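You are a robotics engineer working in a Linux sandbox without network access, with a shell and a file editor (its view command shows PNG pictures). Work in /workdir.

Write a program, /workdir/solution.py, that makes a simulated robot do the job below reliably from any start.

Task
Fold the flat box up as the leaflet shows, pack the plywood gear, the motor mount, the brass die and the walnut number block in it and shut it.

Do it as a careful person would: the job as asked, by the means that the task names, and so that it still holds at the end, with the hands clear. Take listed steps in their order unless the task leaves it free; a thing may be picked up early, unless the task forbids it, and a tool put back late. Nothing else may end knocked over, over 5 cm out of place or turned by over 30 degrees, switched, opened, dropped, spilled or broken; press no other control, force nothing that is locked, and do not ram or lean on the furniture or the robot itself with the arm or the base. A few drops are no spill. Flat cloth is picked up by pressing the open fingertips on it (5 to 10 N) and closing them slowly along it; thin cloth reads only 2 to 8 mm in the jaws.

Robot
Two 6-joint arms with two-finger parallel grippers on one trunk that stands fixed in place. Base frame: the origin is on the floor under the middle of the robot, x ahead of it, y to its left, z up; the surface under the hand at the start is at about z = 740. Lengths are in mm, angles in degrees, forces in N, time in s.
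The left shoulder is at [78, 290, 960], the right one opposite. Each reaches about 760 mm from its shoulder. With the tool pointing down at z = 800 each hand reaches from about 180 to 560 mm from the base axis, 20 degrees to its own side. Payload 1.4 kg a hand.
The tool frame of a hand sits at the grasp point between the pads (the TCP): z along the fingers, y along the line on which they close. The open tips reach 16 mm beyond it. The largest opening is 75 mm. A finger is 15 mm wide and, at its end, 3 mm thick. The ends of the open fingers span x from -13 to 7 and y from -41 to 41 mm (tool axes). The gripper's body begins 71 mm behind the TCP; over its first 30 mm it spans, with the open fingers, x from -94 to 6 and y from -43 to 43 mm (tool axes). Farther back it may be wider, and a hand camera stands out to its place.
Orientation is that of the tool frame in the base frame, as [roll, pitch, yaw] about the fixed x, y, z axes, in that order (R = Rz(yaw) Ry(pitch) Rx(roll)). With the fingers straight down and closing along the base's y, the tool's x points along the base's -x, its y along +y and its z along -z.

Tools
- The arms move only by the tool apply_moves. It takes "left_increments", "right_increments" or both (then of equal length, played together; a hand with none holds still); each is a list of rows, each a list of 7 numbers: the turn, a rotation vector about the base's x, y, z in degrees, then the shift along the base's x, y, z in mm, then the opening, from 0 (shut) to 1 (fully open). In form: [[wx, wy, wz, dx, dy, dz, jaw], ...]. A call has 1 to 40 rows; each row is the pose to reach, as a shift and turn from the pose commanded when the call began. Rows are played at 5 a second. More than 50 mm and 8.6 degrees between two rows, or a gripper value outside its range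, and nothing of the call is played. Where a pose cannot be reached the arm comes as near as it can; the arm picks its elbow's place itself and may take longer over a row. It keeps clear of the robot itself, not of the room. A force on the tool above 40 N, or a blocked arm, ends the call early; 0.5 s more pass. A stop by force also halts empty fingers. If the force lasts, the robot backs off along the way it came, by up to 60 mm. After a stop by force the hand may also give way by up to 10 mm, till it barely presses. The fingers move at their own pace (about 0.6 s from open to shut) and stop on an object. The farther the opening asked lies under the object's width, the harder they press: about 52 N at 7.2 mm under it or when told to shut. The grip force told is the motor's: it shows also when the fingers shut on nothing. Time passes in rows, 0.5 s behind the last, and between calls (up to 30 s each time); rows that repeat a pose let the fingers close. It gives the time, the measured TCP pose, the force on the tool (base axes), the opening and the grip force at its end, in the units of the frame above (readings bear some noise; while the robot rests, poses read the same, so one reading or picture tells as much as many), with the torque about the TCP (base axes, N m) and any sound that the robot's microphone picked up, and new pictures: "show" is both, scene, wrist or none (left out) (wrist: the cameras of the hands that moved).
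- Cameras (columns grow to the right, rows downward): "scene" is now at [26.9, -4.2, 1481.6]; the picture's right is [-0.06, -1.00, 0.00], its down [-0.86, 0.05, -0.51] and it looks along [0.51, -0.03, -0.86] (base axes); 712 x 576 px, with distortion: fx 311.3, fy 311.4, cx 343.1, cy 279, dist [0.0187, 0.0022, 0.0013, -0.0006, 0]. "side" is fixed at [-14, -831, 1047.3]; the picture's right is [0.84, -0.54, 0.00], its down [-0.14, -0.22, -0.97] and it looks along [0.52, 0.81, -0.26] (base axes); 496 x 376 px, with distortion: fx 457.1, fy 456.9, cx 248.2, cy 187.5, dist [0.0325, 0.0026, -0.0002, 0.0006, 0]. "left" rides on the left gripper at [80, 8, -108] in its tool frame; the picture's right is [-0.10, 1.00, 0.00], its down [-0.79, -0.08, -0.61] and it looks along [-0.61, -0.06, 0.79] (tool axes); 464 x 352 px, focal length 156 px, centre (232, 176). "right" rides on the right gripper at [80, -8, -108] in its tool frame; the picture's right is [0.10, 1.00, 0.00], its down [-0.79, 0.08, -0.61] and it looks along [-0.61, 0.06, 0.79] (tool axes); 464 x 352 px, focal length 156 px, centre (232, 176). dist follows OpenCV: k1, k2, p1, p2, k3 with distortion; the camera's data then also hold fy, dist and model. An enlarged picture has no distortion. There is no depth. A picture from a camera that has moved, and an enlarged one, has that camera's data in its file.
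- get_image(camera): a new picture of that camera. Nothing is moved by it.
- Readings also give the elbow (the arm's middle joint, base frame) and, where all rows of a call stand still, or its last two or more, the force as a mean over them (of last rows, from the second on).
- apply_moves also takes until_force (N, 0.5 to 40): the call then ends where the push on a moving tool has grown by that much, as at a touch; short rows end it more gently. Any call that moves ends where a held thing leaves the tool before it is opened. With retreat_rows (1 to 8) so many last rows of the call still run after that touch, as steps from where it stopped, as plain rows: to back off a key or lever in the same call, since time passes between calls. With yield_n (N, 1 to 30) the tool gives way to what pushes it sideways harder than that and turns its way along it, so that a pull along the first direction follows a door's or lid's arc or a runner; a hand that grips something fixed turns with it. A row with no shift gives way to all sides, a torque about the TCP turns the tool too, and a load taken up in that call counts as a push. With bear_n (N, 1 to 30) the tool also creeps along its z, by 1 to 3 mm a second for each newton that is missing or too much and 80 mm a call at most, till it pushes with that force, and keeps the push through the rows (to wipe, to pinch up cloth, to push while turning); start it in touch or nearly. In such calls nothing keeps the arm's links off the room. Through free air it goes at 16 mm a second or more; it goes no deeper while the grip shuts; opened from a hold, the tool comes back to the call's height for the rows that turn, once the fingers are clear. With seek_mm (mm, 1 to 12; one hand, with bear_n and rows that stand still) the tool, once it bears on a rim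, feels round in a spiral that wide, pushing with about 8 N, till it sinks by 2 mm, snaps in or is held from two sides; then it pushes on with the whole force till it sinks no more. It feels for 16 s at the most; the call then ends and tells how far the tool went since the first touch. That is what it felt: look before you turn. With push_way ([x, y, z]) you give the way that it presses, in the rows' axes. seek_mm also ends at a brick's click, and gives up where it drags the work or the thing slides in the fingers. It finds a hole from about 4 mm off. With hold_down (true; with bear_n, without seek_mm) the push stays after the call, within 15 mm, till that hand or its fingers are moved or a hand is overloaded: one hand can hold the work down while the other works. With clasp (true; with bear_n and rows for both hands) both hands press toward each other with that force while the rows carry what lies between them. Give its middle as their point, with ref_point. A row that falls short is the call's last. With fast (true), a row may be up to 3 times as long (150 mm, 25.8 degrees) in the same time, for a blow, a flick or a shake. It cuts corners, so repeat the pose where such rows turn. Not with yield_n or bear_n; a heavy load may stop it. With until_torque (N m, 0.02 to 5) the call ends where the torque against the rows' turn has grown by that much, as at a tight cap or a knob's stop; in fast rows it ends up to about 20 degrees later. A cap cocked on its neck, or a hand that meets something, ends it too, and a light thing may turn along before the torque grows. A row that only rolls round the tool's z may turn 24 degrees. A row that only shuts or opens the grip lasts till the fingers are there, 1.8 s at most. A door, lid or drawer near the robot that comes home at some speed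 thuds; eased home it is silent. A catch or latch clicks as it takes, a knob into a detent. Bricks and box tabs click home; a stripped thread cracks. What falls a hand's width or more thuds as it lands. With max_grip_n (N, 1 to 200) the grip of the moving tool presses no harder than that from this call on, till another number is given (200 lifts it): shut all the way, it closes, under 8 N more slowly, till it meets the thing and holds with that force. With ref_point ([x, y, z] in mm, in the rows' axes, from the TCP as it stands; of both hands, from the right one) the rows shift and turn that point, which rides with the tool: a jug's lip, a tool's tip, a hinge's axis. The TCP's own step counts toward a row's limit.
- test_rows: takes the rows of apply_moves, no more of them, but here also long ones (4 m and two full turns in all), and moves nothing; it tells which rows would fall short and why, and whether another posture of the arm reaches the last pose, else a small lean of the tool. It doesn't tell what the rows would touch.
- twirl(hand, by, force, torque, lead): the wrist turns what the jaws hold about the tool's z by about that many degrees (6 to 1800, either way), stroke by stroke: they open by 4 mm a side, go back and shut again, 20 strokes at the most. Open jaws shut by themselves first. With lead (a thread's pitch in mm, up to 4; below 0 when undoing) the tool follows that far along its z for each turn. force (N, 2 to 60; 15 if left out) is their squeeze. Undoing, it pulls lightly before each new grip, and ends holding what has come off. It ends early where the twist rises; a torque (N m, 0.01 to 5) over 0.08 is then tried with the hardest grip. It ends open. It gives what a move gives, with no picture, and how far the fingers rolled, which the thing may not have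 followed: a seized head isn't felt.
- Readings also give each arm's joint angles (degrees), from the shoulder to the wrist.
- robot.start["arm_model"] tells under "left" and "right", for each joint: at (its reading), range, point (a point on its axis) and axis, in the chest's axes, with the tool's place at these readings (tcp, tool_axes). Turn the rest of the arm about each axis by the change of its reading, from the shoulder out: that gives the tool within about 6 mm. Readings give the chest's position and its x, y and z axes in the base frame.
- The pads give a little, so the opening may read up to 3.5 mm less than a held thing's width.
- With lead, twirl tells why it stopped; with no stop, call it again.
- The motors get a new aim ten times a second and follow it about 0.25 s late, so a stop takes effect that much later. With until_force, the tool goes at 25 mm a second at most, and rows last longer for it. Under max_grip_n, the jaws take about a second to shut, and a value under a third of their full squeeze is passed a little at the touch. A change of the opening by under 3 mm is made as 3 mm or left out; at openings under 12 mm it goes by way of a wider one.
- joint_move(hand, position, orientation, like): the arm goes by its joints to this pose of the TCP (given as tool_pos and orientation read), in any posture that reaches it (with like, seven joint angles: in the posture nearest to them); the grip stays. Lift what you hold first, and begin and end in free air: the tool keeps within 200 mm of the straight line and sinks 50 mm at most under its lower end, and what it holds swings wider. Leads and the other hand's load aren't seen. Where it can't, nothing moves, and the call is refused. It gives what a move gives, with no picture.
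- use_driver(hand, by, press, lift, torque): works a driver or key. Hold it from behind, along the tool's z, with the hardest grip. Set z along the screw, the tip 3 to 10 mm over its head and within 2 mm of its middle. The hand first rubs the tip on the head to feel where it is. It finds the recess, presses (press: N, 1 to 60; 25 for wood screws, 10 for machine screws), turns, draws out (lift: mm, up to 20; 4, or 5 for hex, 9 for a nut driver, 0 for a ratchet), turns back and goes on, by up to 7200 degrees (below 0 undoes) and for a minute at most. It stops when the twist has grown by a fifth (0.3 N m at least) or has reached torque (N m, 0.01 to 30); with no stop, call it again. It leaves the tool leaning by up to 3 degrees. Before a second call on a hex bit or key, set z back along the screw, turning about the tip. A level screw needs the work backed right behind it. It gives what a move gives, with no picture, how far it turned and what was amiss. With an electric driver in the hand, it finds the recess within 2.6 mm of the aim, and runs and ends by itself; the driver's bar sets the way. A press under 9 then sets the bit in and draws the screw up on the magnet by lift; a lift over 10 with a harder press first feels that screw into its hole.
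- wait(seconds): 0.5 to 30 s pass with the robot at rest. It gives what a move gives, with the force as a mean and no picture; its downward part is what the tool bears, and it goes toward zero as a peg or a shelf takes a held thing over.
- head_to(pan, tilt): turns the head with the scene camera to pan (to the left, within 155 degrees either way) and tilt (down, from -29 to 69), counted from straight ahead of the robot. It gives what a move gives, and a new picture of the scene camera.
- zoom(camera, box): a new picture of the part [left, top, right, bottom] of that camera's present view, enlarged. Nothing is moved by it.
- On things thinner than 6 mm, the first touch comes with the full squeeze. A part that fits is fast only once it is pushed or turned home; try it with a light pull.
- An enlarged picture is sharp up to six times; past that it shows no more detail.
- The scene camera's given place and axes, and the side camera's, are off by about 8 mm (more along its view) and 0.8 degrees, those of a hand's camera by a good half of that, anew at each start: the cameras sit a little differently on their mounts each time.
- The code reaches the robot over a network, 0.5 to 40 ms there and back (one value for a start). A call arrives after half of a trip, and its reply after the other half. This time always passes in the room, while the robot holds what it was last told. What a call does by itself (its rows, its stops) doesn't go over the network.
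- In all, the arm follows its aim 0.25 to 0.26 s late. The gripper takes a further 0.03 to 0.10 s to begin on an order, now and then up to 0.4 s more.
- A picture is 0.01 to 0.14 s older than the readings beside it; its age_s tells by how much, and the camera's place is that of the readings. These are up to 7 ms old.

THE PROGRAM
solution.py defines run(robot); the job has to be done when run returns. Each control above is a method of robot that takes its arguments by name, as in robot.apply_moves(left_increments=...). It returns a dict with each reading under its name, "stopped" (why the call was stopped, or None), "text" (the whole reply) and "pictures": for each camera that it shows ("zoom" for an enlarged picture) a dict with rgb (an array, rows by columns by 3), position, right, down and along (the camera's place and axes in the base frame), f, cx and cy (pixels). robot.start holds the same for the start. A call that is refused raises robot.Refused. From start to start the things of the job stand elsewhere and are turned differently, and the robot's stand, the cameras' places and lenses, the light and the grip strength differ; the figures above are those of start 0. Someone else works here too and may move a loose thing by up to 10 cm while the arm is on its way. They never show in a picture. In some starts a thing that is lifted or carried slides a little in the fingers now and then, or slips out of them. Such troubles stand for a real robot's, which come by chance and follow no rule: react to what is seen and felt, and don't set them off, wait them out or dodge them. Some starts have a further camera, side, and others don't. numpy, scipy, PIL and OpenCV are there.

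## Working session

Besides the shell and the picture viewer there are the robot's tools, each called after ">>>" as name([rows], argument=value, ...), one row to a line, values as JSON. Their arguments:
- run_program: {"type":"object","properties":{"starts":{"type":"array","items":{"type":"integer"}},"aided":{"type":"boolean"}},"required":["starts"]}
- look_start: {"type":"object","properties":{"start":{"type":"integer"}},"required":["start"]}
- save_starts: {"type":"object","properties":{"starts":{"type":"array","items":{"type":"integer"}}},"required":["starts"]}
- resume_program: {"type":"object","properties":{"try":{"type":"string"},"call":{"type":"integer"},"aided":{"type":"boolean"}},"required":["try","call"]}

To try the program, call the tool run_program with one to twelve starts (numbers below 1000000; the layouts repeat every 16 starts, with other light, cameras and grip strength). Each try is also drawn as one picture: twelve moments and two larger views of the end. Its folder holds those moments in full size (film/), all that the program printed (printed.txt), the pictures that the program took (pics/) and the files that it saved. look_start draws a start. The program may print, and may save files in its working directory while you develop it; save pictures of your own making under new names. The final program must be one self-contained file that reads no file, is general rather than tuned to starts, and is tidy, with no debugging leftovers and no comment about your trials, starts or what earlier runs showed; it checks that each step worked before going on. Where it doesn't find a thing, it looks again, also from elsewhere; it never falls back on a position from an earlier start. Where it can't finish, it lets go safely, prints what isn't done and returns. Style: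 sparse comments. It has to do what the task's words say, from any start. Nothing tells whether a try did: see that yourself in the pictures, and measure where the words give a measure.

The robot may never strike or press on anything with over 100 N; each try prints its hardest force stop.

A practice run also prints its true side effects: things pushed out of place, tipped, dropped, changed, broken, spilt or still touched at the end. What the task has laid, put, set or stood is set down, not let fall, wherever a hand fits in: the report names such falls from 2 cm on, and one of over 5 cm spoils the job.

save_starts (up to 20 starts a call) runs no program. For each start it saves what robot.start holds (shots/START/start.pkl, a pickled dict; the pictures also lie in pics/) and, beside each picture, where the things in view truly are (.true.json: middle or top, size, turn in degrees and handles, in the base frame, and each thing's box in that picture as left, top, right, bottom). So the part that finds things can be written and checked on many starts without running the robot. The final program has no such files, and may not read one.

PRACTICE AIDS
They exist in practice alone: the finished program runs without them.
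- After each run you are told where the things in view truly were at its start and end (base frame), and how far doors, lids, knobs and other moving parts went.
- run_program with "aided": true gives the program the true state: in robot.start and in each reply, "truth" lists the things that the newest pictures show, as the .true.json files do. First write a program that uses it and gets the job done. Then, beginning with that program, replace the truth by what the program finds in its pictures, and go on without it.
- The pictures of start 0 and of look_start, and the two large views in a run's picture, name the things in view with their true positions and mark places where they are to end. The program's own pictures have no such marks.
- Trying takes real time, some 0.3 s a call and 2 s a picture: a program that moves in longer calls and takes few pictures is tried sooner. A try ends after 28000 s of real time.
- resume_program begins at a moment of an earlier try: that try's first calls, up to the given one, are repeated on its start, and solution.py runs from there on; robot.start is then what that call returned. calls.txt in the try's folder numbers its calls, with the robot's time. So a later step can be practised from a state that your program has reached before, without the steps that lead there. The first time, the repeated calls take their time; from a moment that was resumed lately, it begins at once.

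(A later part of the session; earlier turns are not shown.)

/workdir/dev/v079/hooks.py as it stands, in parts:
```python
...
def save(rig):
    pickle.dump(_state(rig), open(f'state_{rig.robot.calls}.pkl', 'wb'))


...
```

```bash
cd /workdir/runs/087_start99/pics; python3 -c "
from PIL import Image, ImageDraw
names='596_scene 599_right 604_right 605_zoom 606_scene 611_zoom 613_right 623_right 633_right'.split()
W=Image.new('RGB',(3*520,3*420))
for i,n in enumerate(names):
    im=Image.open(n+'.png').convert('RGB').resize((520,420)); ImageDraw.Draw(im).text((4,4),n,fill=(255,255,0)); W.paste(im,(i%3*520,i//3*420))
W.save('/tmp/a.png')"; cat 599_right.json; cat /workdir/dev/vision.py | sed -n 1,110p
```

```text
{"position": [300.6, -580.3, 946.8], "right": [0.9061, -0.4226, 0.0162], "down": [-0.3355, -0.6947, 0.6362], "along": [-0.2576, -0.582, -0.7714], "f": 155.9, "cx": 232.0, "cy": 176.0, "age_s": 0.044}

CARD_TINT, TABLE_TINT = 0.47, -0.31


def log_tint(rgb):
    return np.log((rgb[..., 0] + 3) / (rgb[..., 2] + 3))


def log_green(rgb):
    return np.log((rgb[..., 1] + 3) ** 2 / (rgb[..., 0] + 3) / (rgb[..., 2] + 3)) / 2


def between(values, low, high, soft):
    return np.clip(np.minimum(values - low, high - values) / soft + 0.5, 0, 1)


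def colour_gains(name, picture):
    """Undoes a camera's colour cast, by the robot's grey and the peaks of card and table."""
    rgb = cv2.blur(picture['rgb'].astype(np.float32), (5, 5))
    if name == 'scene':
        view = View(picture)
        px = view.project(plan_grid((50, 0), (90, 400), 15, TRUNK[1][2]).reshape(-1, 3))
        grey = rgb[tuple(px[view.inside(px)].astype(int).T[::-1])]
    else:
        grey = rgb[-32:-2:2, 200:270:2].reshape(-1, 3)
    lit = rgb[rgb.mean(2) > 45][::7]
    tint = log_tint(lit)
    tries = np.median(log_tint(grey)) - 0.02 + np.linspace(-0.13, 0.13, 27)
    near = lambda value: np.exp(-0.5 * ((tint - value) / 0.04) ** 2).sum() + 20
    red = tries[np.argmax([near(w + CARD_TINT) * near(w + TABLE_TINT) for w in tries])]
    green = np.median(np.r_[log_green(lit[np.abs(tint - red - TABLE_TINT) < 0.05]) - 0.02, log_green(grey)])
    return np.exp(np.float32([-red / 2, -green, red / 2]))


def plan_grid(centre, half, cell, z):
    xs, ys = (c + cell * np.arange(-(h // cell), h // cell + 1) for c, h in zip(centre, np.broadcast_to(half, 2)))
    return np.stack(np.meshgrid(xs, ys, [z], indexing='ij'), -1)[:, :, 0]


class View:
    def __init__(self, picture, gains=np.float32(1)):
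        self.rgb = picture['rgb'].astype(np.float32)
        axes = np.array([picture['right'], picture['down'], picture['along']], float).T
        self.told = self.T = pose(Rotation.from_matrix(axes).as_matrix(), picture['position'])
        self.f = vec(picture['f'], picture.get('fy', picture['f']))
        self.c = vec(picture['cx'], picture['cy']) - 0.5
        self.dist = picture.get('dist')
        self.size = self.rgb.shape[1::-1]
        soft = np.minimum(cv2.GaussianBlur(self.rgb, (0, 0), 0.7) * gains, 255 * np.min(gains))
        self.tint, self.light, self.warm = log_tint(soft), soft.mean(2), soft[..., 0] - soft[..., 2]
        self.hue = cv2.GaussianBlur(log_green(soft) - 0.11 * self.tint, (0, 0), 1.0)
        self.card = between(self.tint, 0.27, 2, 0.1) * between(self.hue, -0.08, 0.12, 0.02)
        self.table = between(self.tint, -0.6, -0.16, 0.06) * between(self.hue, 0.0, 0.14, 0.02)
        self.slopes = np.dstack([slope for image in (np.log(self.light + 8), 2.5 * self.tint)
                                 for slope in np.gradient(cv2.GaussianBlur(image, (0, 0), 0.9))[::-1]])

    def pixels(self, local):
        xy = local[..., :2] / np.maximum(local[..., 2:], 1.0)
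        if self.dist is not None:
            k1, k2, p1, p2 = self.dist[:4]
            x, y = xy[..., 0], xy[..., 1]
            r2 = np.minimum(x * x + y * y, 4.0)
            gain = 1 + k1 * r2 + k2 * r2 * r2
            xy = np.stack([x * gain + 2 * p1 * x * y + p2 * (r2 + 2 * x * x),
                           y * gain + p1 * (r2 + 2 * y * y) + 2 * p2 * x * y], -1)
        return xy * self.f + self.c

    def project(self, points):
        local = apply(inv(self.T), points)
        return np.where(local[..., 2:] > 15, self.pixels(local), -99)

    def inside(self, px, margin=2):
        return ((px >= margin) & (px <= np.array(self.size) - 1 - margin)).all(-1)

    def sample(self, image, px):
        rows = np.float32(px.reshape(-1, *px.shape[-2:]))
        return cv2.remap(image, rows[..., 0], rows[..., 1], cv2.INTER_LINEAR).reshape(px.shape[:-1] + image.shape[2:])

    def fill(self, mask, corners, value, scale=1):
        local, kept = apply(inv(self.T), corners), []
        for a, b in zip(local, np.roll(local, -1, 0)):
            if a[2] > 15:
                kept.append(a)
            if (a[2] > 15) != (b[2] > 15):
                kept.append(a + (b - a) * (15 - a[2]) / (b[2] - a[2]))
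        if len(kept) > 2:
            px = (self.pixels(np.array(kept)) + 0.5) * scale - 0.5
            cv2.fillPoly(mask, [np.int32(np.round(px * 16))], value, shift=4)

    def silhouette(self, poses, scale=3):
        mask = np.zeros((self.size[1] * scale, self.size[0] * scale), np.uint8)
        for name, T in poses.items():
            for z in (-CARD / 2, 0, CARD / 2):
                self.fill(mask, apply(T, outline(name, z)), 1, scale)
        return mask


def match_rims(view, poses, reach, names):
    """Pairs points on the box's outline with the nearest card-to-table edge across it."""
    mask = view.silhouette(poses)
    covered = lambda px: view.sample(mask, (px + 0.5) * 3 - 0.5) > 0
    steps = np.arange(-reach - 3, reach + 3.01, 0.5)
    found = {}
    for name in names:
        points, along = RIMS[name]
        T = inv(view.T) @ poses[name]
        px = view.pixels(apply(T, points))
        tangent = view.pixels(apply(T, points + along)) - px
        normal = tangent[:, ::-1] * (1, -1) / (np.linalg.norm(tangent, axis=1)[:, None] + 1e-9)
```

View /tmp/a.png

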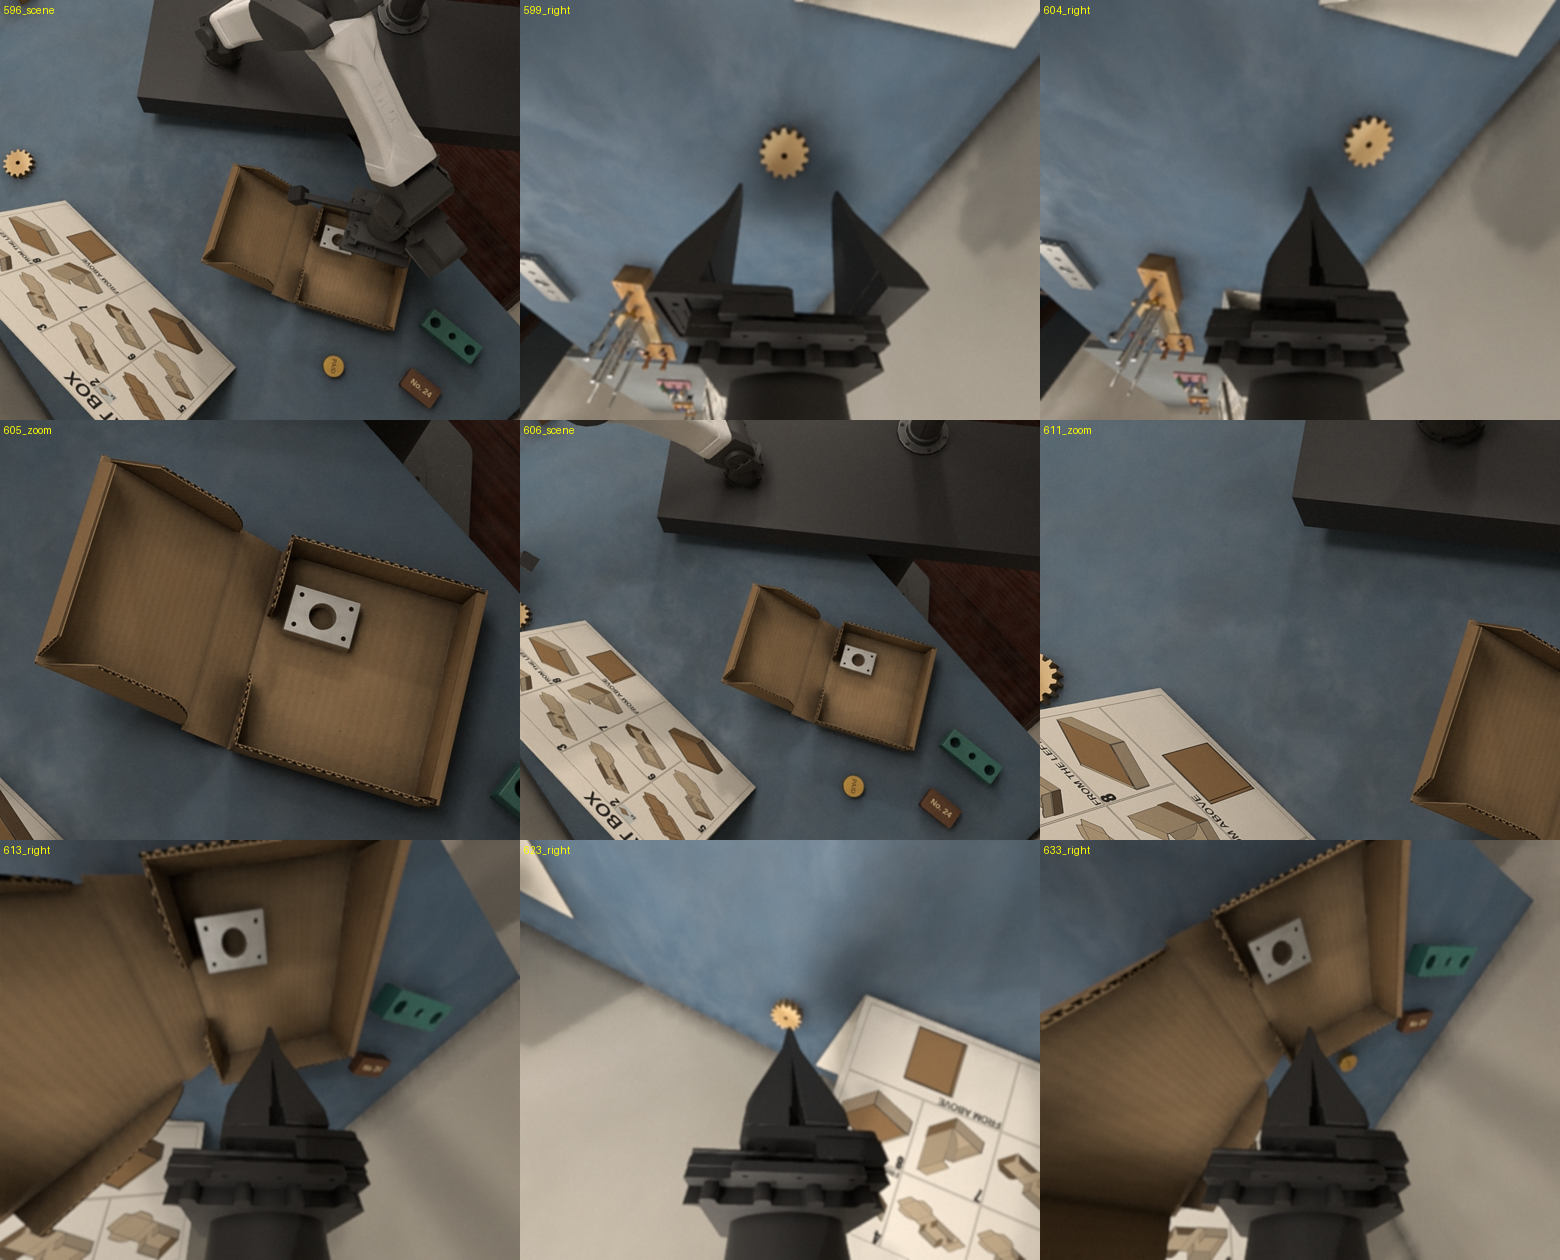

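View /workdir/runs/087_start105/film.png

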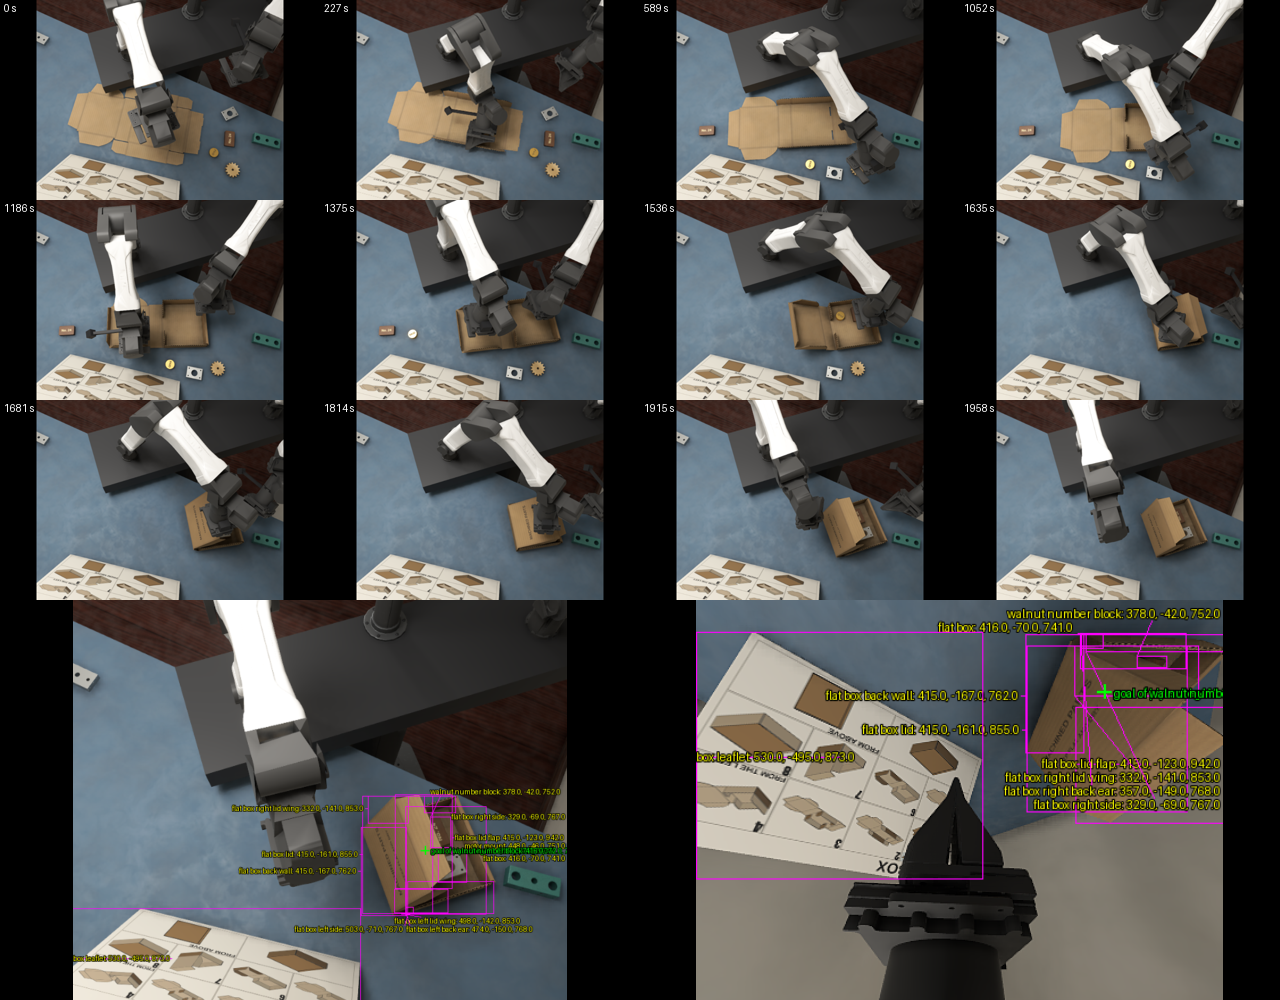

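```bash
cd /workdir/runs/087_start105; ls pics | grep -E 'zoom.png' | tail -60 | tr '\n' ' '; cat ../087_start99/pics/596_scene.json; cat /workdir/dev/motion.py
```

```text
005_zoom.png 033_zoom.png 063_zoom.png 073_zoom.png 085_zoom.png 097_zoom.png 106_zoom.png 116_zoom.png 127_zoom.png 137_zoom.png 161_zoom.png 198_zoom.png 207_zoom.png 218_zoom.png 228_zoom.png 238_zoom.png 246_zoom.png 254_zoom.png 290_zoom.png 293_zoom.png 302_zoom.png 313_zoom.png 331_zoom.png 349_zoom.png 363_zoom.png 378_zoom.png 390_zoom.png 397_zoom.png 403_zoom.png 486_zoom.png 492_zoom.png 563_zoom.png 572_zoom.png 582_zoom.png 590_zoom.png 598_zoom.png 609_zoom.png 618_zoom.png 626_zoom.png 650_zoom.png 658_zoom.png 668_zoom.png 678_zoom.png 686_zoom.png 694_zoom.png 706_zoom.png 719_zoom.png 727_zoom.png 739_zoom.png 751_zoom.png 832_zoom.png 843_zoom.png 854_zoom.png 867_zoom.png 897_zoom.png 927_zoom.png 930_zoom.png 947_zoom.png 954_zoom.png {"position": [573.1, -192.4, 1741.8], "right": [-0.1106, 0.9939, 0.0], "down": [0.9583, 0.1067, -0.265], "along": [-0.2634, -0.0293, -0.9642], "f": 794.7, "cx": 343.1, "cy": 279.0, "fy": 795.0, "dist": [0.0187, 0.0022, 0.0013, -0.0006, 0], "model": "radial", "age_s": 0.028}

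class Trouble(Exception):
    pass


class Mishap(Trouble):
    """A step went wrong, but can be tried again."""


class Shortfall(Mishap):
    """The arm has not followed its rows, though nothing was in its way."""


def blend(A, B, t):
    return pose(rot(rotvec(B[:3, :3] @ A[:3, :3].T) * t) @ A[:3, :3], A[:3, 3] * (1 - t) + B[:3, 3] * t)


def strides(A, B, mm, degrees):
    return max(np.linalg.norm(B[:3, 3] - A[:3, 3]) / mm, np.linalg.norm(rotvec(B[:3, :3] @ A[:3, :3].T)) / degrees)


def line(A, B, mm, degrees, least=1):
    n = int(np.ceil(max(strides(A, B, mm, degrees), least, 1)))
    return [blend(A, B, (i + 1) / n) for i in range(n)]


def measured_pose(reading, side):
    return pose(Rotation.from_euler('xyz', reading[side + '_orientation'], degrees=True).as_matrix(), reading[side + '_tool_pos'])


class Arm:
    """Keeps the commanded pose and learns how far each joint trails it through friction."""
    most_lean, in_step = 7.5, True

    def __init__(self, side, belief, reading):
        self.side, self.belief = side, belief
        self.read(reading)
        self.restart()
        self.command = measured_pose(reading, side)
        self.weights = np.array([np.diag([2.0, 60.0, 4.0])] * 6)
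        self.sums = np.array([W @ (band, slope, 0) for W, band, slope in
                              zip(self.weights, (0.3, 1.3, 1.1, 1.1, 0.8, 0.7), (0, 0.12, 0.2, 0, 0, 0))])

    def read(self, reading):
        self.q = np.delete(np.array(reading[self.side + '_joint angles'], float), 2)
        self.width = reading[self.side + '_gripper_width']

    def restart(self):
        self.aim, self.way, self.jaw = self.q.copy(), np.zeros(6), min(self.width / 75, 1)
        self.push, self.load = np.zeros(3), np.zeros(6)

    def lag(self):
        return self.q - ik(self.side, self.command)[0]

    def features(self, q, way):
        return np.c_[-way, -way * joint_loads(self.side, q), np.ones(6)]

    def expected_lag(self, q, way):
        return (self.features(q, way) * np.linalg.solve(self.weights, self.sums[..., None])[..., 0]).sum(1)

    def learn(self, moved):
        self.in_step &= np.abs((self.lag() - self.expected_lag(self.q, self.way)) * moved).max() < 2.5
        for j, (f, lag) in enumerate(zip(self.features(self.q, self.way), self.lag())):
            if moved[j] and self.in_step:
                self.weights[j] += 4 * np.outer(f, f)
                self.sums[j] += 4 * f * lag

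    def tool(self):
        return true_tool(self.side, self.belief[self.side], self.q, self.lag())

    def aimed(self):
        return true_tool(self.side, self.belief[self.side], self.aim, -self.way)

    def joints(self, T, way=np.zeros(6)):
        q = ik(self.side, T)[0]
        for _ in range(3):
            q = ik(self.side, T @ inv(true_tool(self.side, self.belief[self.side], q, -way)) @ fk(self.side, q))[0]
        return q

    def insist(self, goal, limit, upward=True):
        """Leans harder toward a pose, up to this force. Gives how far the fingertips are from it."""
        give = compliance(self.side, self.aim)[:, :3]
        error = apply(goal, TIP) - apply(self.tool(), TIP)
        if error[2] > 0 and not upward:
            self.load[2] = error[2] = 0
        distance = np.linalg.norm(error) + 1e-6
        softness = 1000 * (give.T * STIFFNESS) @ np.radians(give) + 0.7 * np.eye(3)
        self.load[:3] += np.linalg.solve(softness, error) * max(1 - 1.5 / distance, 0)
        self.load /= max(1, np.linalg.norm(self.load) / limit, np.abs(give @ self.load[:3]).max() / self.most_lean)
        return distance

    def commands(self, path, pushes):
        """For each true pose, what to command so that the tips get there despite friction, and push as asked."""
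        commands, self.run = [], np.zeros(6)
        for T, push in zip(path, pushes):
            change = self.joints(T, self.way) - self.aim
            way = np.where(np.abs(change) > 0.08, np.sign(change), self.way)
            self.run = np.where(way == self.way, self.run, 0) + np.abs(change)
            self.way, self.aim, self.push = way, self.joints(T, way), push
            lean = compliance(self.side, self.aim) @ (self.load + np.r_[push, 0, 0, 0])
            lean /= max(1, np.abs(lean).max() / self.most_lean)
            lean /= max(1, strides(fk(self.side, self.aim), fk(self.side, self.aim + lean), 108, 90))  # a longer lead passes for a blocked arm
            q = self.aim - self.expected_lag(self.aim, way) + lean
            q = np.clip(q, Q_LOW + 1.5, Q_HIGH - 1.5)
            q[2] = max(q[2], FORE_BEND + 3)
            commands.append(fk(self.side, q))
        return commands


class Rig:
    """The robot, with poses given and told as they truly are."""
    carried, clicks = None, 0

    def __init__(self, robot):
        self.robot = robot
        self.gains = {name: colour_gains(name, robot.start['pictures'][name]) for name in ('scene', 'left', 'right')}
        self.belief = Belief()
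        self.arms = {side: Arm(side, self.belief, robot.start) for side in SIGN}
        self.reply = robot.start

    def view(self, name, picture):
        view = View(picture, self.gains[name])
        view.name = name
        if name in SIGN:
            view.q, view.lag = self.arms[name].q, self.arms[name].lag()
        view.T = self.belief.camera(view, self.belief[name])
        return view

    def picture(self, name):
        return self.view(name, self.robot.get_image(camera=name)['pictures'][name])

    def zoomed(self, name, box):
        return self.view(name, self.robot.zoom(camera=name, box=[int(b) for b in box])['pictures']['zoom'])

    def play(self, paths, jaws=None, pushes=None, free=False, **options):
        """Runs true tool poses, five a second. A jaw is one opening or one for each pose."""
        count = max(len(path) for path in paths.values())
        padded = lambda items: list(items) + [items[-1]] * (count - len(items))
        steps = {}
        for side, path in paths.items():
            arm = self.arms[side]
            openings = padded(np.atleast_1d((jaws or {}).get(side, arm.jaw)))
            forces = padded(np.atleast_2d((pushes or {}).get(side, np.zeros(3))))
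            steps[side] = list(zip(arm.commands(padded(path), forces), openings))
        for _ in range(12):
            steps = self.send(self.short_rows(steps), options)
            if not steps:
                break
        if free:
            for side in paths:
                self.arms[side].learn(self.arms[side].run > 2.5)

    def settle(self, side):
        """Makes the pose that a hand has got to its commanded one."""
        arm = self.arms[side]
        arm.command = measured_pose(self.reply, side)
        with suppress(self.robot.Refused):
            self.reply = self.robot.joint_move(hand=side, position=self.reply[side + '_tool_pos'], orientation=self.reply[side + '_orientation'])
            arm.in_step = True
        arm.read(self.reply)
        arm.restart()

    def short_rows(self, steps):
        rows = {side: [(self.arms[side].command, None)] for side in steps}
        for step in zip(*steps.values()):
            last = [items[-1][0] for items in rows.values()]
            n = max(1, int(np.ceil(max(strides(A, B, 48, 8.3) for A, (B, _) in zip(last, step)))))
            for items, A, (B, jaw) in zip(rows.values(), last, step):
                items += [(blend(A, B, (k + 1) / n), jaw) for k in range(n)]
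        return {side: items[1:] for side, items in rows.items()}

    def send(self, rows, options):
        """Plays as many rows as fit in a call and gives those that are left. Card that yields between the jaws
        is reported as lost; that only interrupts a move, unless a part is being carried."""
        arguments, done = {}, 40
        for side, items in rows.items():
            arm = self.arms[side]
            R, p = arm.command[:3, :3], arm.command[:3, 3]
            arguments[side + '_increments'] = [np.r_[rotvec(T[:3, :3] @ R.T), T[:3, 3] - p, np.clip(jaw, 0, 1)].tolist() for T, jaw in items[:done]]
            arm.command, arm.jaw = items[:done][-1]
        self.reply = self.robot.apply_moves(**arguments, **options)
        for arm in self.arms.values():
            arm.read(self.reply)
        stop = self.reply['stopped']
        self.clicks += len(re.findall('click', self.reply['text']))
        if not stop and 'out of reach' in self.reply['text']:
            for side in rows:
                self.settle(side)
            raise Shortfall('a pose is out of reach')
        if not stop:
            return {side: items[done:] for side, items in rows.items() if items[done:]}
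        wanted = {side: rows.get(side) or [(arm.command, arm.jaw)] for side, arm in self.arms.items()}
        for side, arm in self.arms.items():
            arm.command, arm.in_step = measured_pose(self.reply, side), False
        if self.carried or 'left the tool' not in stop:
            for arm in self.arms.values():
                arm.restart()
            raise Shortfall(stop) if 'blocked;' in stop else Mishap(stop)
        done, count = int(re.search(r'\d+', stop + '1').group()) - 1, max(map(len, wanted.values()))
        return {side: (items + items[-1:] * count)[min(done, count - 1):count] for side, items in wanted.items()}
```

```bash
cd /workdir/runs/087_start105/pics; ls | grep png | awk -F_ '$1>=745' | tr '\n' ' '; python3 -c "
from PIL import Image, ImageDraw
names='719_zoom 727_zoom 739_zoom 751_zoom 832_zoom 843_zoom 854_zoom 867_zoom 897_zoom 927_zoom 947_zoom 954_zoom'.split()
W=Image.new('RGB',(4*440,3*356))
for i,n in enumerate(names):
    im=Image.open(n+'.png').convert('RGB').resize((440,356)); ImageDraw.Draw(im).text((4,4),n,fill=(255,255,0)); W.paste(im,(i%4*440,i//4*356))
W.save('/tmp/a.png')"; awk '$1>=775' ../calls.txt | awk '{printf "%s:%s:%s ", $1,$2,substr($4,1,1)}'
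```

```text
745_right.png 750_right.png 751_zoom.png 752_scene.png 754_right.png 760_right.png 764_right.png 765_scene.png 767_right.png 772_right.png 776_right.png 777_scene.png 779_right.png 784_right.png 788_right.png 789_scene.png 791_right.png 796_right.png 800_right.png 801_scene.png 802_scene.png 805_left.png 808_right.png 830_right.png 831_scene.png 832_zoom.png 833_scene.png 835_left.png 838_right.png 839_scene.png 842_right.png 843_zoom.png 844_scene.png 846_left.png 849_right.png 850_scene.png 853_right.png 854_zoom.png 856_left.png 857_scene.png 859_left.png 862_right.png 863_scene.png 866_right.png 867_zoom.png 868_scene.png 870_left.png 873_right.png 895_right.png 896_scene.png 897_zoom.png 898_scene.png 900_left.png 903_right.png 925_right.png 926_scene.png 927_zoom.png 930_zoom.png 931_scene.png 932_scene.png 934_left.png 937_right.png 946_right.png 947_zoom.png 948_scene.png 949_scene.png 951_left.png 952_scene.png 953_right.png 954_zoom.png 955_scene.png 775:1598.2:g 776:1606.6:a 777:1607.5:a 778:1608.2:a 779:1609.0:a 780:1609.7:a 781:1613.0:a 782:1613.8:a 783:1614.5:a 784:1615.2:a 785:1615.9:a 786:1616.8:a 787:1617.8:a 788:1618.8:a 789:1620.5:a 790:1621.2:a 791:1622.0:a 792:1622.7:a 793:1623.4:a 794:1624.5:a 795:1633.0:w 796:1634.8:a 797:1634.8:g 798:1634.9:g 799:1635.7:z 800:1639.6:g 801:1644.1:a 802:1644.1:g 803:1647.4:a 804:1648.9:a 805:1648.9:g 806:1649.1:g 807:1654.1:a 808:1655.4:a 809:1655.4:g 810:1655.6:z 811:1671.5:g 812:1675.8:a 813:1675.8:g 814:1679.1:a 815:1680.9:a 816:1680.9:g 817:1681.0:g 818:1686.0:a 819:1687.3:a 820:1687.3:g 821:1687.5:z 822:1707.7:a 823:1707.7:g 824:1728.7:g 825:1736.0:a 826:1736.0:g 827:1739.9:a 828:1741.4:a 829:1741.4:g 830:1741.6:g 831:1747.3:a 832:1748.6:a 833:1748.6:g 834:1748.7:z 835:1765.7:g 836:1769.7:a 837:1769.7:g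 838:1773.0:a 839:1775.0:a 840:1775.0:g 841:1781.2:a 842:1782.2:a 843:1782.9:a 844:1783.6:a 845:1784.3:a 846:1787.7:a 847:1788.4:a 848:1789.1:a 849:1789.9:a 850:1790.6:a 851:1791.5:a 852:1792.4:a 853:1793.3:a 854:1795.1:a 855:1795.8:a 856:1796.5:a 857:1797.2:a 858:1798.0:a 859:1799.1:a 860:1807.6:w 861:1809.3:a 862:1809.3:g 863:1809.5:g 864:1810.2:z 865:1814.3:g 866:1818.5:a 867:1818.5:g 868:1822.0:a 869:1823.7:a 870:1823.7:g 871:1828.9:a 872:1829.7:a 873:1830.4:a 874:1831.1:a 875:1831.8:a 876:1835.2:a 877:1835.9:a 878:1836.6:a 879:1837.3:a 880:1838.0:a 881:1839.0:a 882:1839.9:a 883:1840.8:a 884:1842.6:a 885:1843.3:a 886:1844.0:a 887:1844.7:a 888:1845.4:a 889:1846.6:a 890:1855.1:w 891:1856.6:a 892:1856.6:g 893:1856.7:g 894:1857.5:z 895:1871.4:a 896:1876.6:a 897:1876.6:z 898:1876.7:g 899:1881.3:g 900:1891.6:a 901:1891.6:g 902:1894.6:a 903:1898.8:a 904:1898.8:g 905:1904.8:a 906:1905.8:a 907:1906.5:a 908:1907.2:a 909:1907.9:a 910:1912.5:a 911:1913.8:a 912:1915.2:a 913:1915.2:g 914:1915.3:z 915:1915.4:g 916:1926.2:g 917:1929.8:a 918:1929.8:g 919:1930.0:g 920:1935.0:g 921:1935.1:z 922:1952.5:g 923:1956.2:a 924:1958.3:a 
```

View /tmp/a.png

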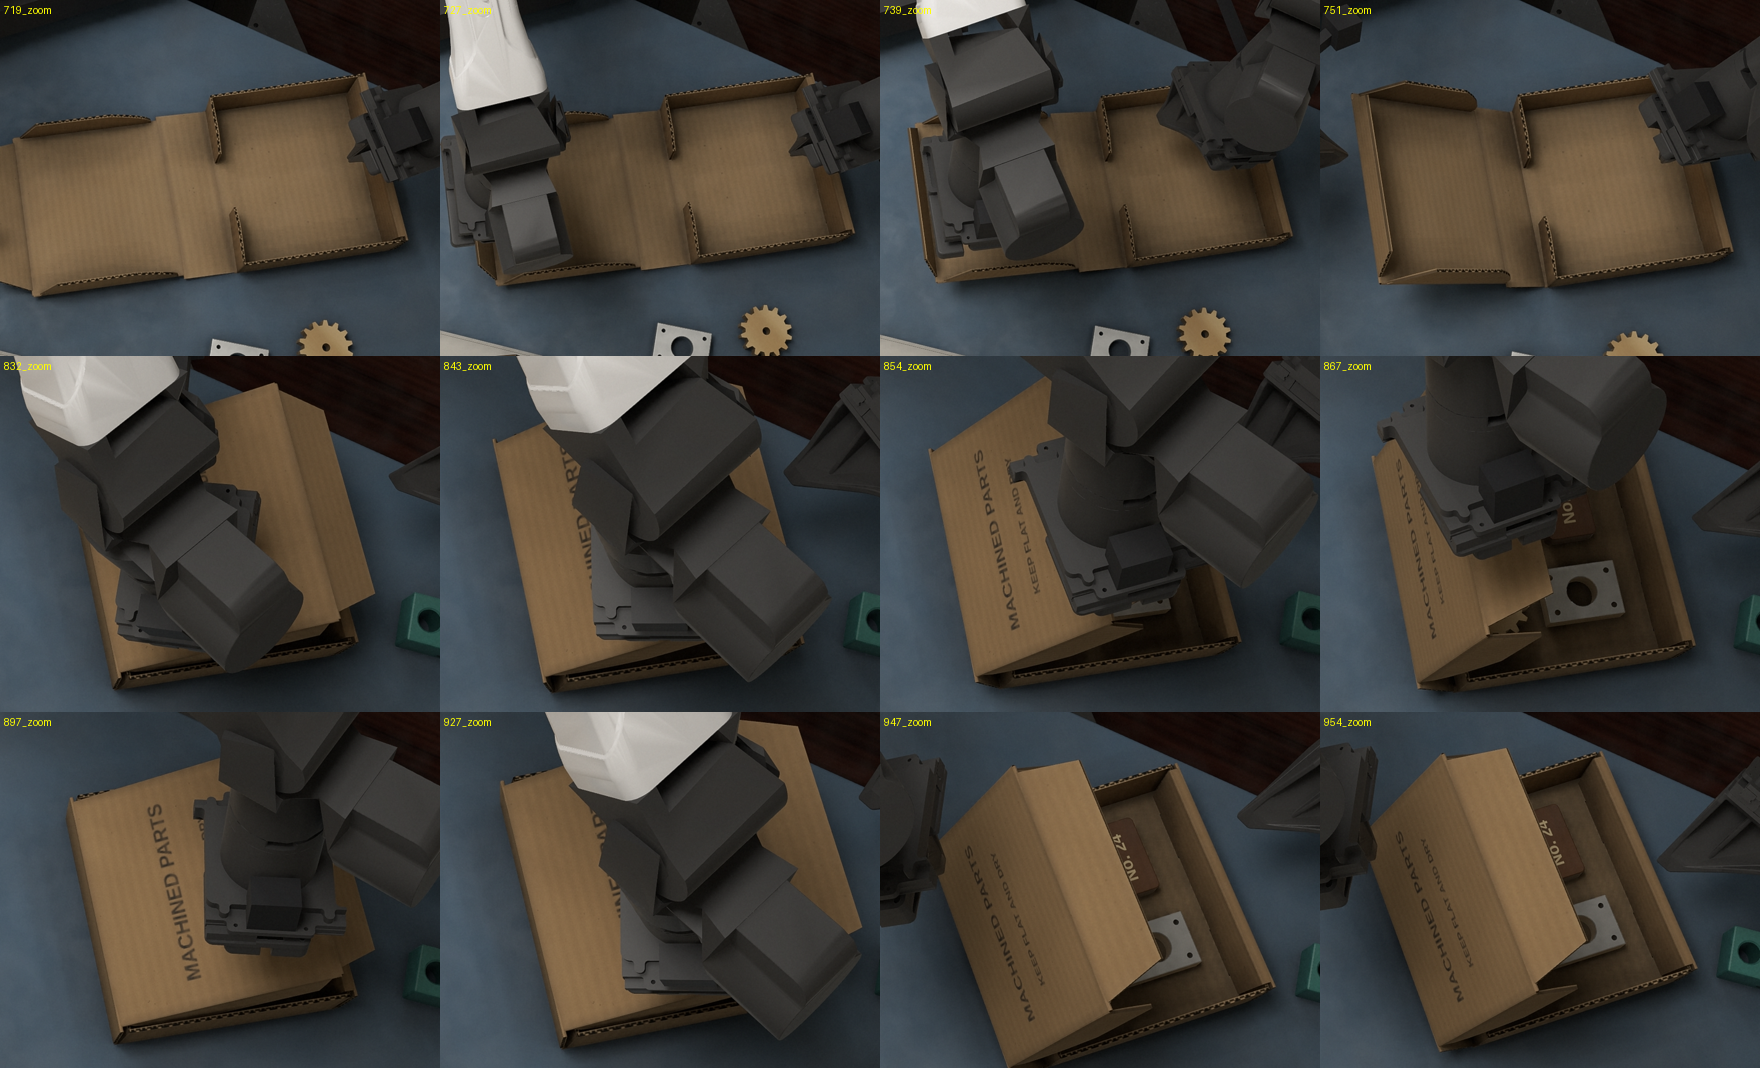

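```bash
cd /workdir/runs/087_start105/pics; python3 -c "
from PIL import Image, ImageDraw
names='706_zoom 726_right 742_left 745_right 750_right 802_scene 805_left 808_right 830_right 835_left 846_left 856_left'.split()
import os
W=Image.new('RGB',(4*440,3*356))
for i,n in enumerate(names):
    if not os.path.exists(n+'.png'): continue
    im=Image.open(n+'.png').convert('RGB').resize((440,356)); ImageDraw.Draw(im).text((4,4),n,fill=(255,255,0)); W.paste(im,(i%4*440,i//4*356))
W.save('/tmp/a.png')"; ls | grep png | awk -F_ '$1>=560 && $1<745' | tr '\n' ' '; cat /workdir/dev/dev.py
```

```text
562_left.png 563_zoom.png 564_scene.png 567_right.png 571_right.png 572_zoom.png 574_right.png 575_scene.png 577_right.png 581_right.png 582_zoom.png 583_scene.png 585_right.png 589_right.png 590_zoom.png 591_scene.png 593_right.png 597_right.png 598_zoom.png 600_right.png 601_scene.png 603_right.png 608_right.png 609_zoom.png 610_scene.png 613_right.png 617_right.png 618_zoom.png 619_scene.png 621_right.png 625_right.png 626_zoom.png 627_scene.png 628_scene.png 630_right.png 639_right.png 640_scene.png 645_right.png 649_right.png 650_zoom.png 651_scene.png 653_right.png 657_right.png 658_zoom.png 660_right.png 661_scene.png 663_right.png 667_right.png 668_zoom.png 670_right.png 671_scene.png 673_right.png 677_right.png 678_zoom.png 679_scene.png 681_right.png 685_right.png 686_zoom.png 687_scene.png 689_right.png 693_right.png 694_zoom.png 695_scene.png 697_left.png 700_right.png 705_right.png 706_zoom.png 707_scene.png 709_left.png 712_right.png 713_scene.png 718_right.png 719_zoom.png 720_scene.png 722_right.png 726_right.png 727_zoom.png 728_scene.png 730_left.png 733_right.png 738_right.png 739_zoom.png 740_scene.png 742_left.png 

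_REC = open('rec.pkl', 'wb')


def record(*a):
    pickle.dump(a, _REC); _REC.flush()


class Logged(Packer):
    limit = 1e9

    def view(self, name, picture):
        view = super().view(name, picture)
        view.call = self.robot.calls
        record('view', view.call, name, getattr(view, 'q', None), getattr(view, 'lag', None), self.robot.angles(), self.robot.box(),
               {n: t for n, t in self.robot.fresh.items() if not n.startswith('flat box ')})
        return view

    def send(self, rows, options):
        self.robot.before = {side: arm.command for side, arm in self.arms.items()}
        return super().send(rows, options)

    def fit(self, view, *a):
        record('fit', view.call, self.belief.x.copy(), np.float32(self.belief.P), dict(self.belief.guess))
        ok = super().fit(view, *a)
        if not ok:
            log('      fit refused', view.call, view.name)
        return ok

    def locate(self, *a):
        ok = super().locate(*a)
        log('      locate', ok, self.belief['box'], self.robot.box())
        return ok

    def status(self):
        b, true, told = self.belief, self.robot.angles(), self.__dict__.setdefault('told', {})
        out = []
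        for n in CREASES:
            t = true.get(n, np.nan)
            if abs(b[n] - told.get(n, 0)) > 1.5 or abs(t - b[n]) > 5.5:
                out.append('%s %.0f/%.0f%s' % (brief(n), b[n], t, '!' * int(abs(t - b[n]) > 4) + '?' * int(b.spread(n) > 3.5)))
                told[n] = b[n]
        t = self.robot.box()
        return 'box %.0f,%.0f,%.0f' % tuple(b['box']) + (' e%.0f,%.0f,%.1f' % tuple((b['box'] - t + 180) % 360 - 180) if t is not None else '') + ' | ' + ' '.join(out)

    def measure(self, side):
        save(self)
        call, n = self.robot.calls, self.glances
        super().measure(side)
        log('    m%d g%d' % (call, self.glances - n), self.status())

    def settle_for(self, names):
        if len(names): log('      settle for', names)
        super().settle_for(names)

    def plan(self, choices, box):
        found = super().plan(choices, box)
        self.score = found and found[0]
        return found

    def stamp(self, *a):
        log('[%d t%.0f w%.0f]' % (self.robot.calls, self.robot.t, time.time() - _T0), *a)
        if time.time() - _T0 > self.limit:
            raise SystemError('time')

    def take(self, steps):
        save(self)
        self.began, before = self.robot.calls, Counter(self.tries)
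        self.steps = before
        ok = super().take(steps)
        if not ok: self.stamp('no way for', steps)
        return ok

    def attempt(self, action, changes, way, *more):
        what = list(self.tries - self.steps)[:1] if action.__name__ != 'carry' else ('carry', more[0][:2, 3], np.degrees(np.arctan2(more[0][1, 0], more[0][0, 0])).round())
        self.stamp('s%d' % self.began, *what, way.side, '%.0f' % way.score, '%.0f' % self.score if self.score else '')
        super().attempt(action, changes, way, *more)

    def handle(self, action, name, way, *more):
        self.stamp(action.__name__, name, way.side, '%.0f' % way.score, *(['%.0f' % more[0].score, more[1]] if more else []))
        super().handle(action, name, way, *more)
        save(self)
        log('    s%d' % self.robot.calls)

    def withdraw(self):
        e = sys.exc_info()[1]
        if e: log('    MISHAP', str(e)[:150], [f.name for f in traceback.extract_tb(e.__traceback__)][1:])
        super().withdraw()

    def spot(self, name, view, near, span, *least):
        record('spot', view.call, name, view.T, near, span)
        ok = super().spot(name, view, near, span, *least)
        t = self.robot.truth.get(name)
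        e = 'e%.0f,%.0f,%.0f tilt %s' % (*(self.part_pose(name)[:2, 3] - t['centre'][:2]), (rotvec(self.part_pose(name)[:3, :3])[2] - t['yaw'] + 90) % 180 - 90 if name not in ROUND else 0, t.get('tilt')) if t and ok else ''
        if not self.tries: return ok
        log('      spot', view.call, view.name, name.split()[-1], self.part_pose(name)[:2, 3].round() if ok else 'no', e)
        return ok

    def best_places(self, *a):
        t = time.process_time()
        r = super().best_places(*a)
        log('    places %.0fs' % (time.process_time() - t), [(round(a), len(p)) for a, b, p, c in r[:4]])
        return r

    def relocate(self, step):
        save(self)
        self.began = self.robot.calls
        self.stamp('relocate', step)
        super().relocate(step)

    def survey(self):
        super().survey()
        self.stamp('surveyed', self.status(), ' '.join('%s %.0f,%.0f' % (n.split()[-1], *b[0][:2, 3]) for n, b in self.room.blocks.items() if not n.startswith('wall')))

    def pack(self):
        save(self)
        self.stamp('pack')
        super().pack()


def logged(stage):
    def call():
        try: stage()
        except Exception as e:
            log('  STAGE MISHAP', type(e).__name__, str(e)[:150], [f.name for f in traceback.extract_tb(e.__traceback__)][1:])
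            raise
    return call


def staged(worker, first=0, last=4):
    try:
        for stage in (worker.survey, worker.fold_up, worker.pack, worker.close)[first:last]:
            worker.persist(logged(stage))
        worker.stamp('finished')
        print('finished')
    except (Trouble, worker.robot.Refused) as trouble:
        log('TROUBLE', trouble, [f.name for f in traceback.extract_tb(trouble.__traceback__)][1:])
        print('trouble', trouble)
    worker.leave()
    worker.picture('scene')
    log('end', worker.robot.t, {brief(n): round(a) for n, a in worker.robot.angles().items()})


def watch_rows(w, names=ROLL):
    force = w.force

    def spy(side, goal, *a, **k):
        call = w.robot.calls
        behind = force(side, goal, *a, **k)
        w.robot.get_image(camera='scene')
        t, r = w.robot.angles(), w.reply
        log('      [%s n%d b%.0f F%.0f]' % ('/'.join('%.0f' % t.get(n, -99) for n in names), w.robot.calls - call - 1, behind, np.linalg.norm(r[side + '_contact_force'])))
        return behind
    w.force = spy
```

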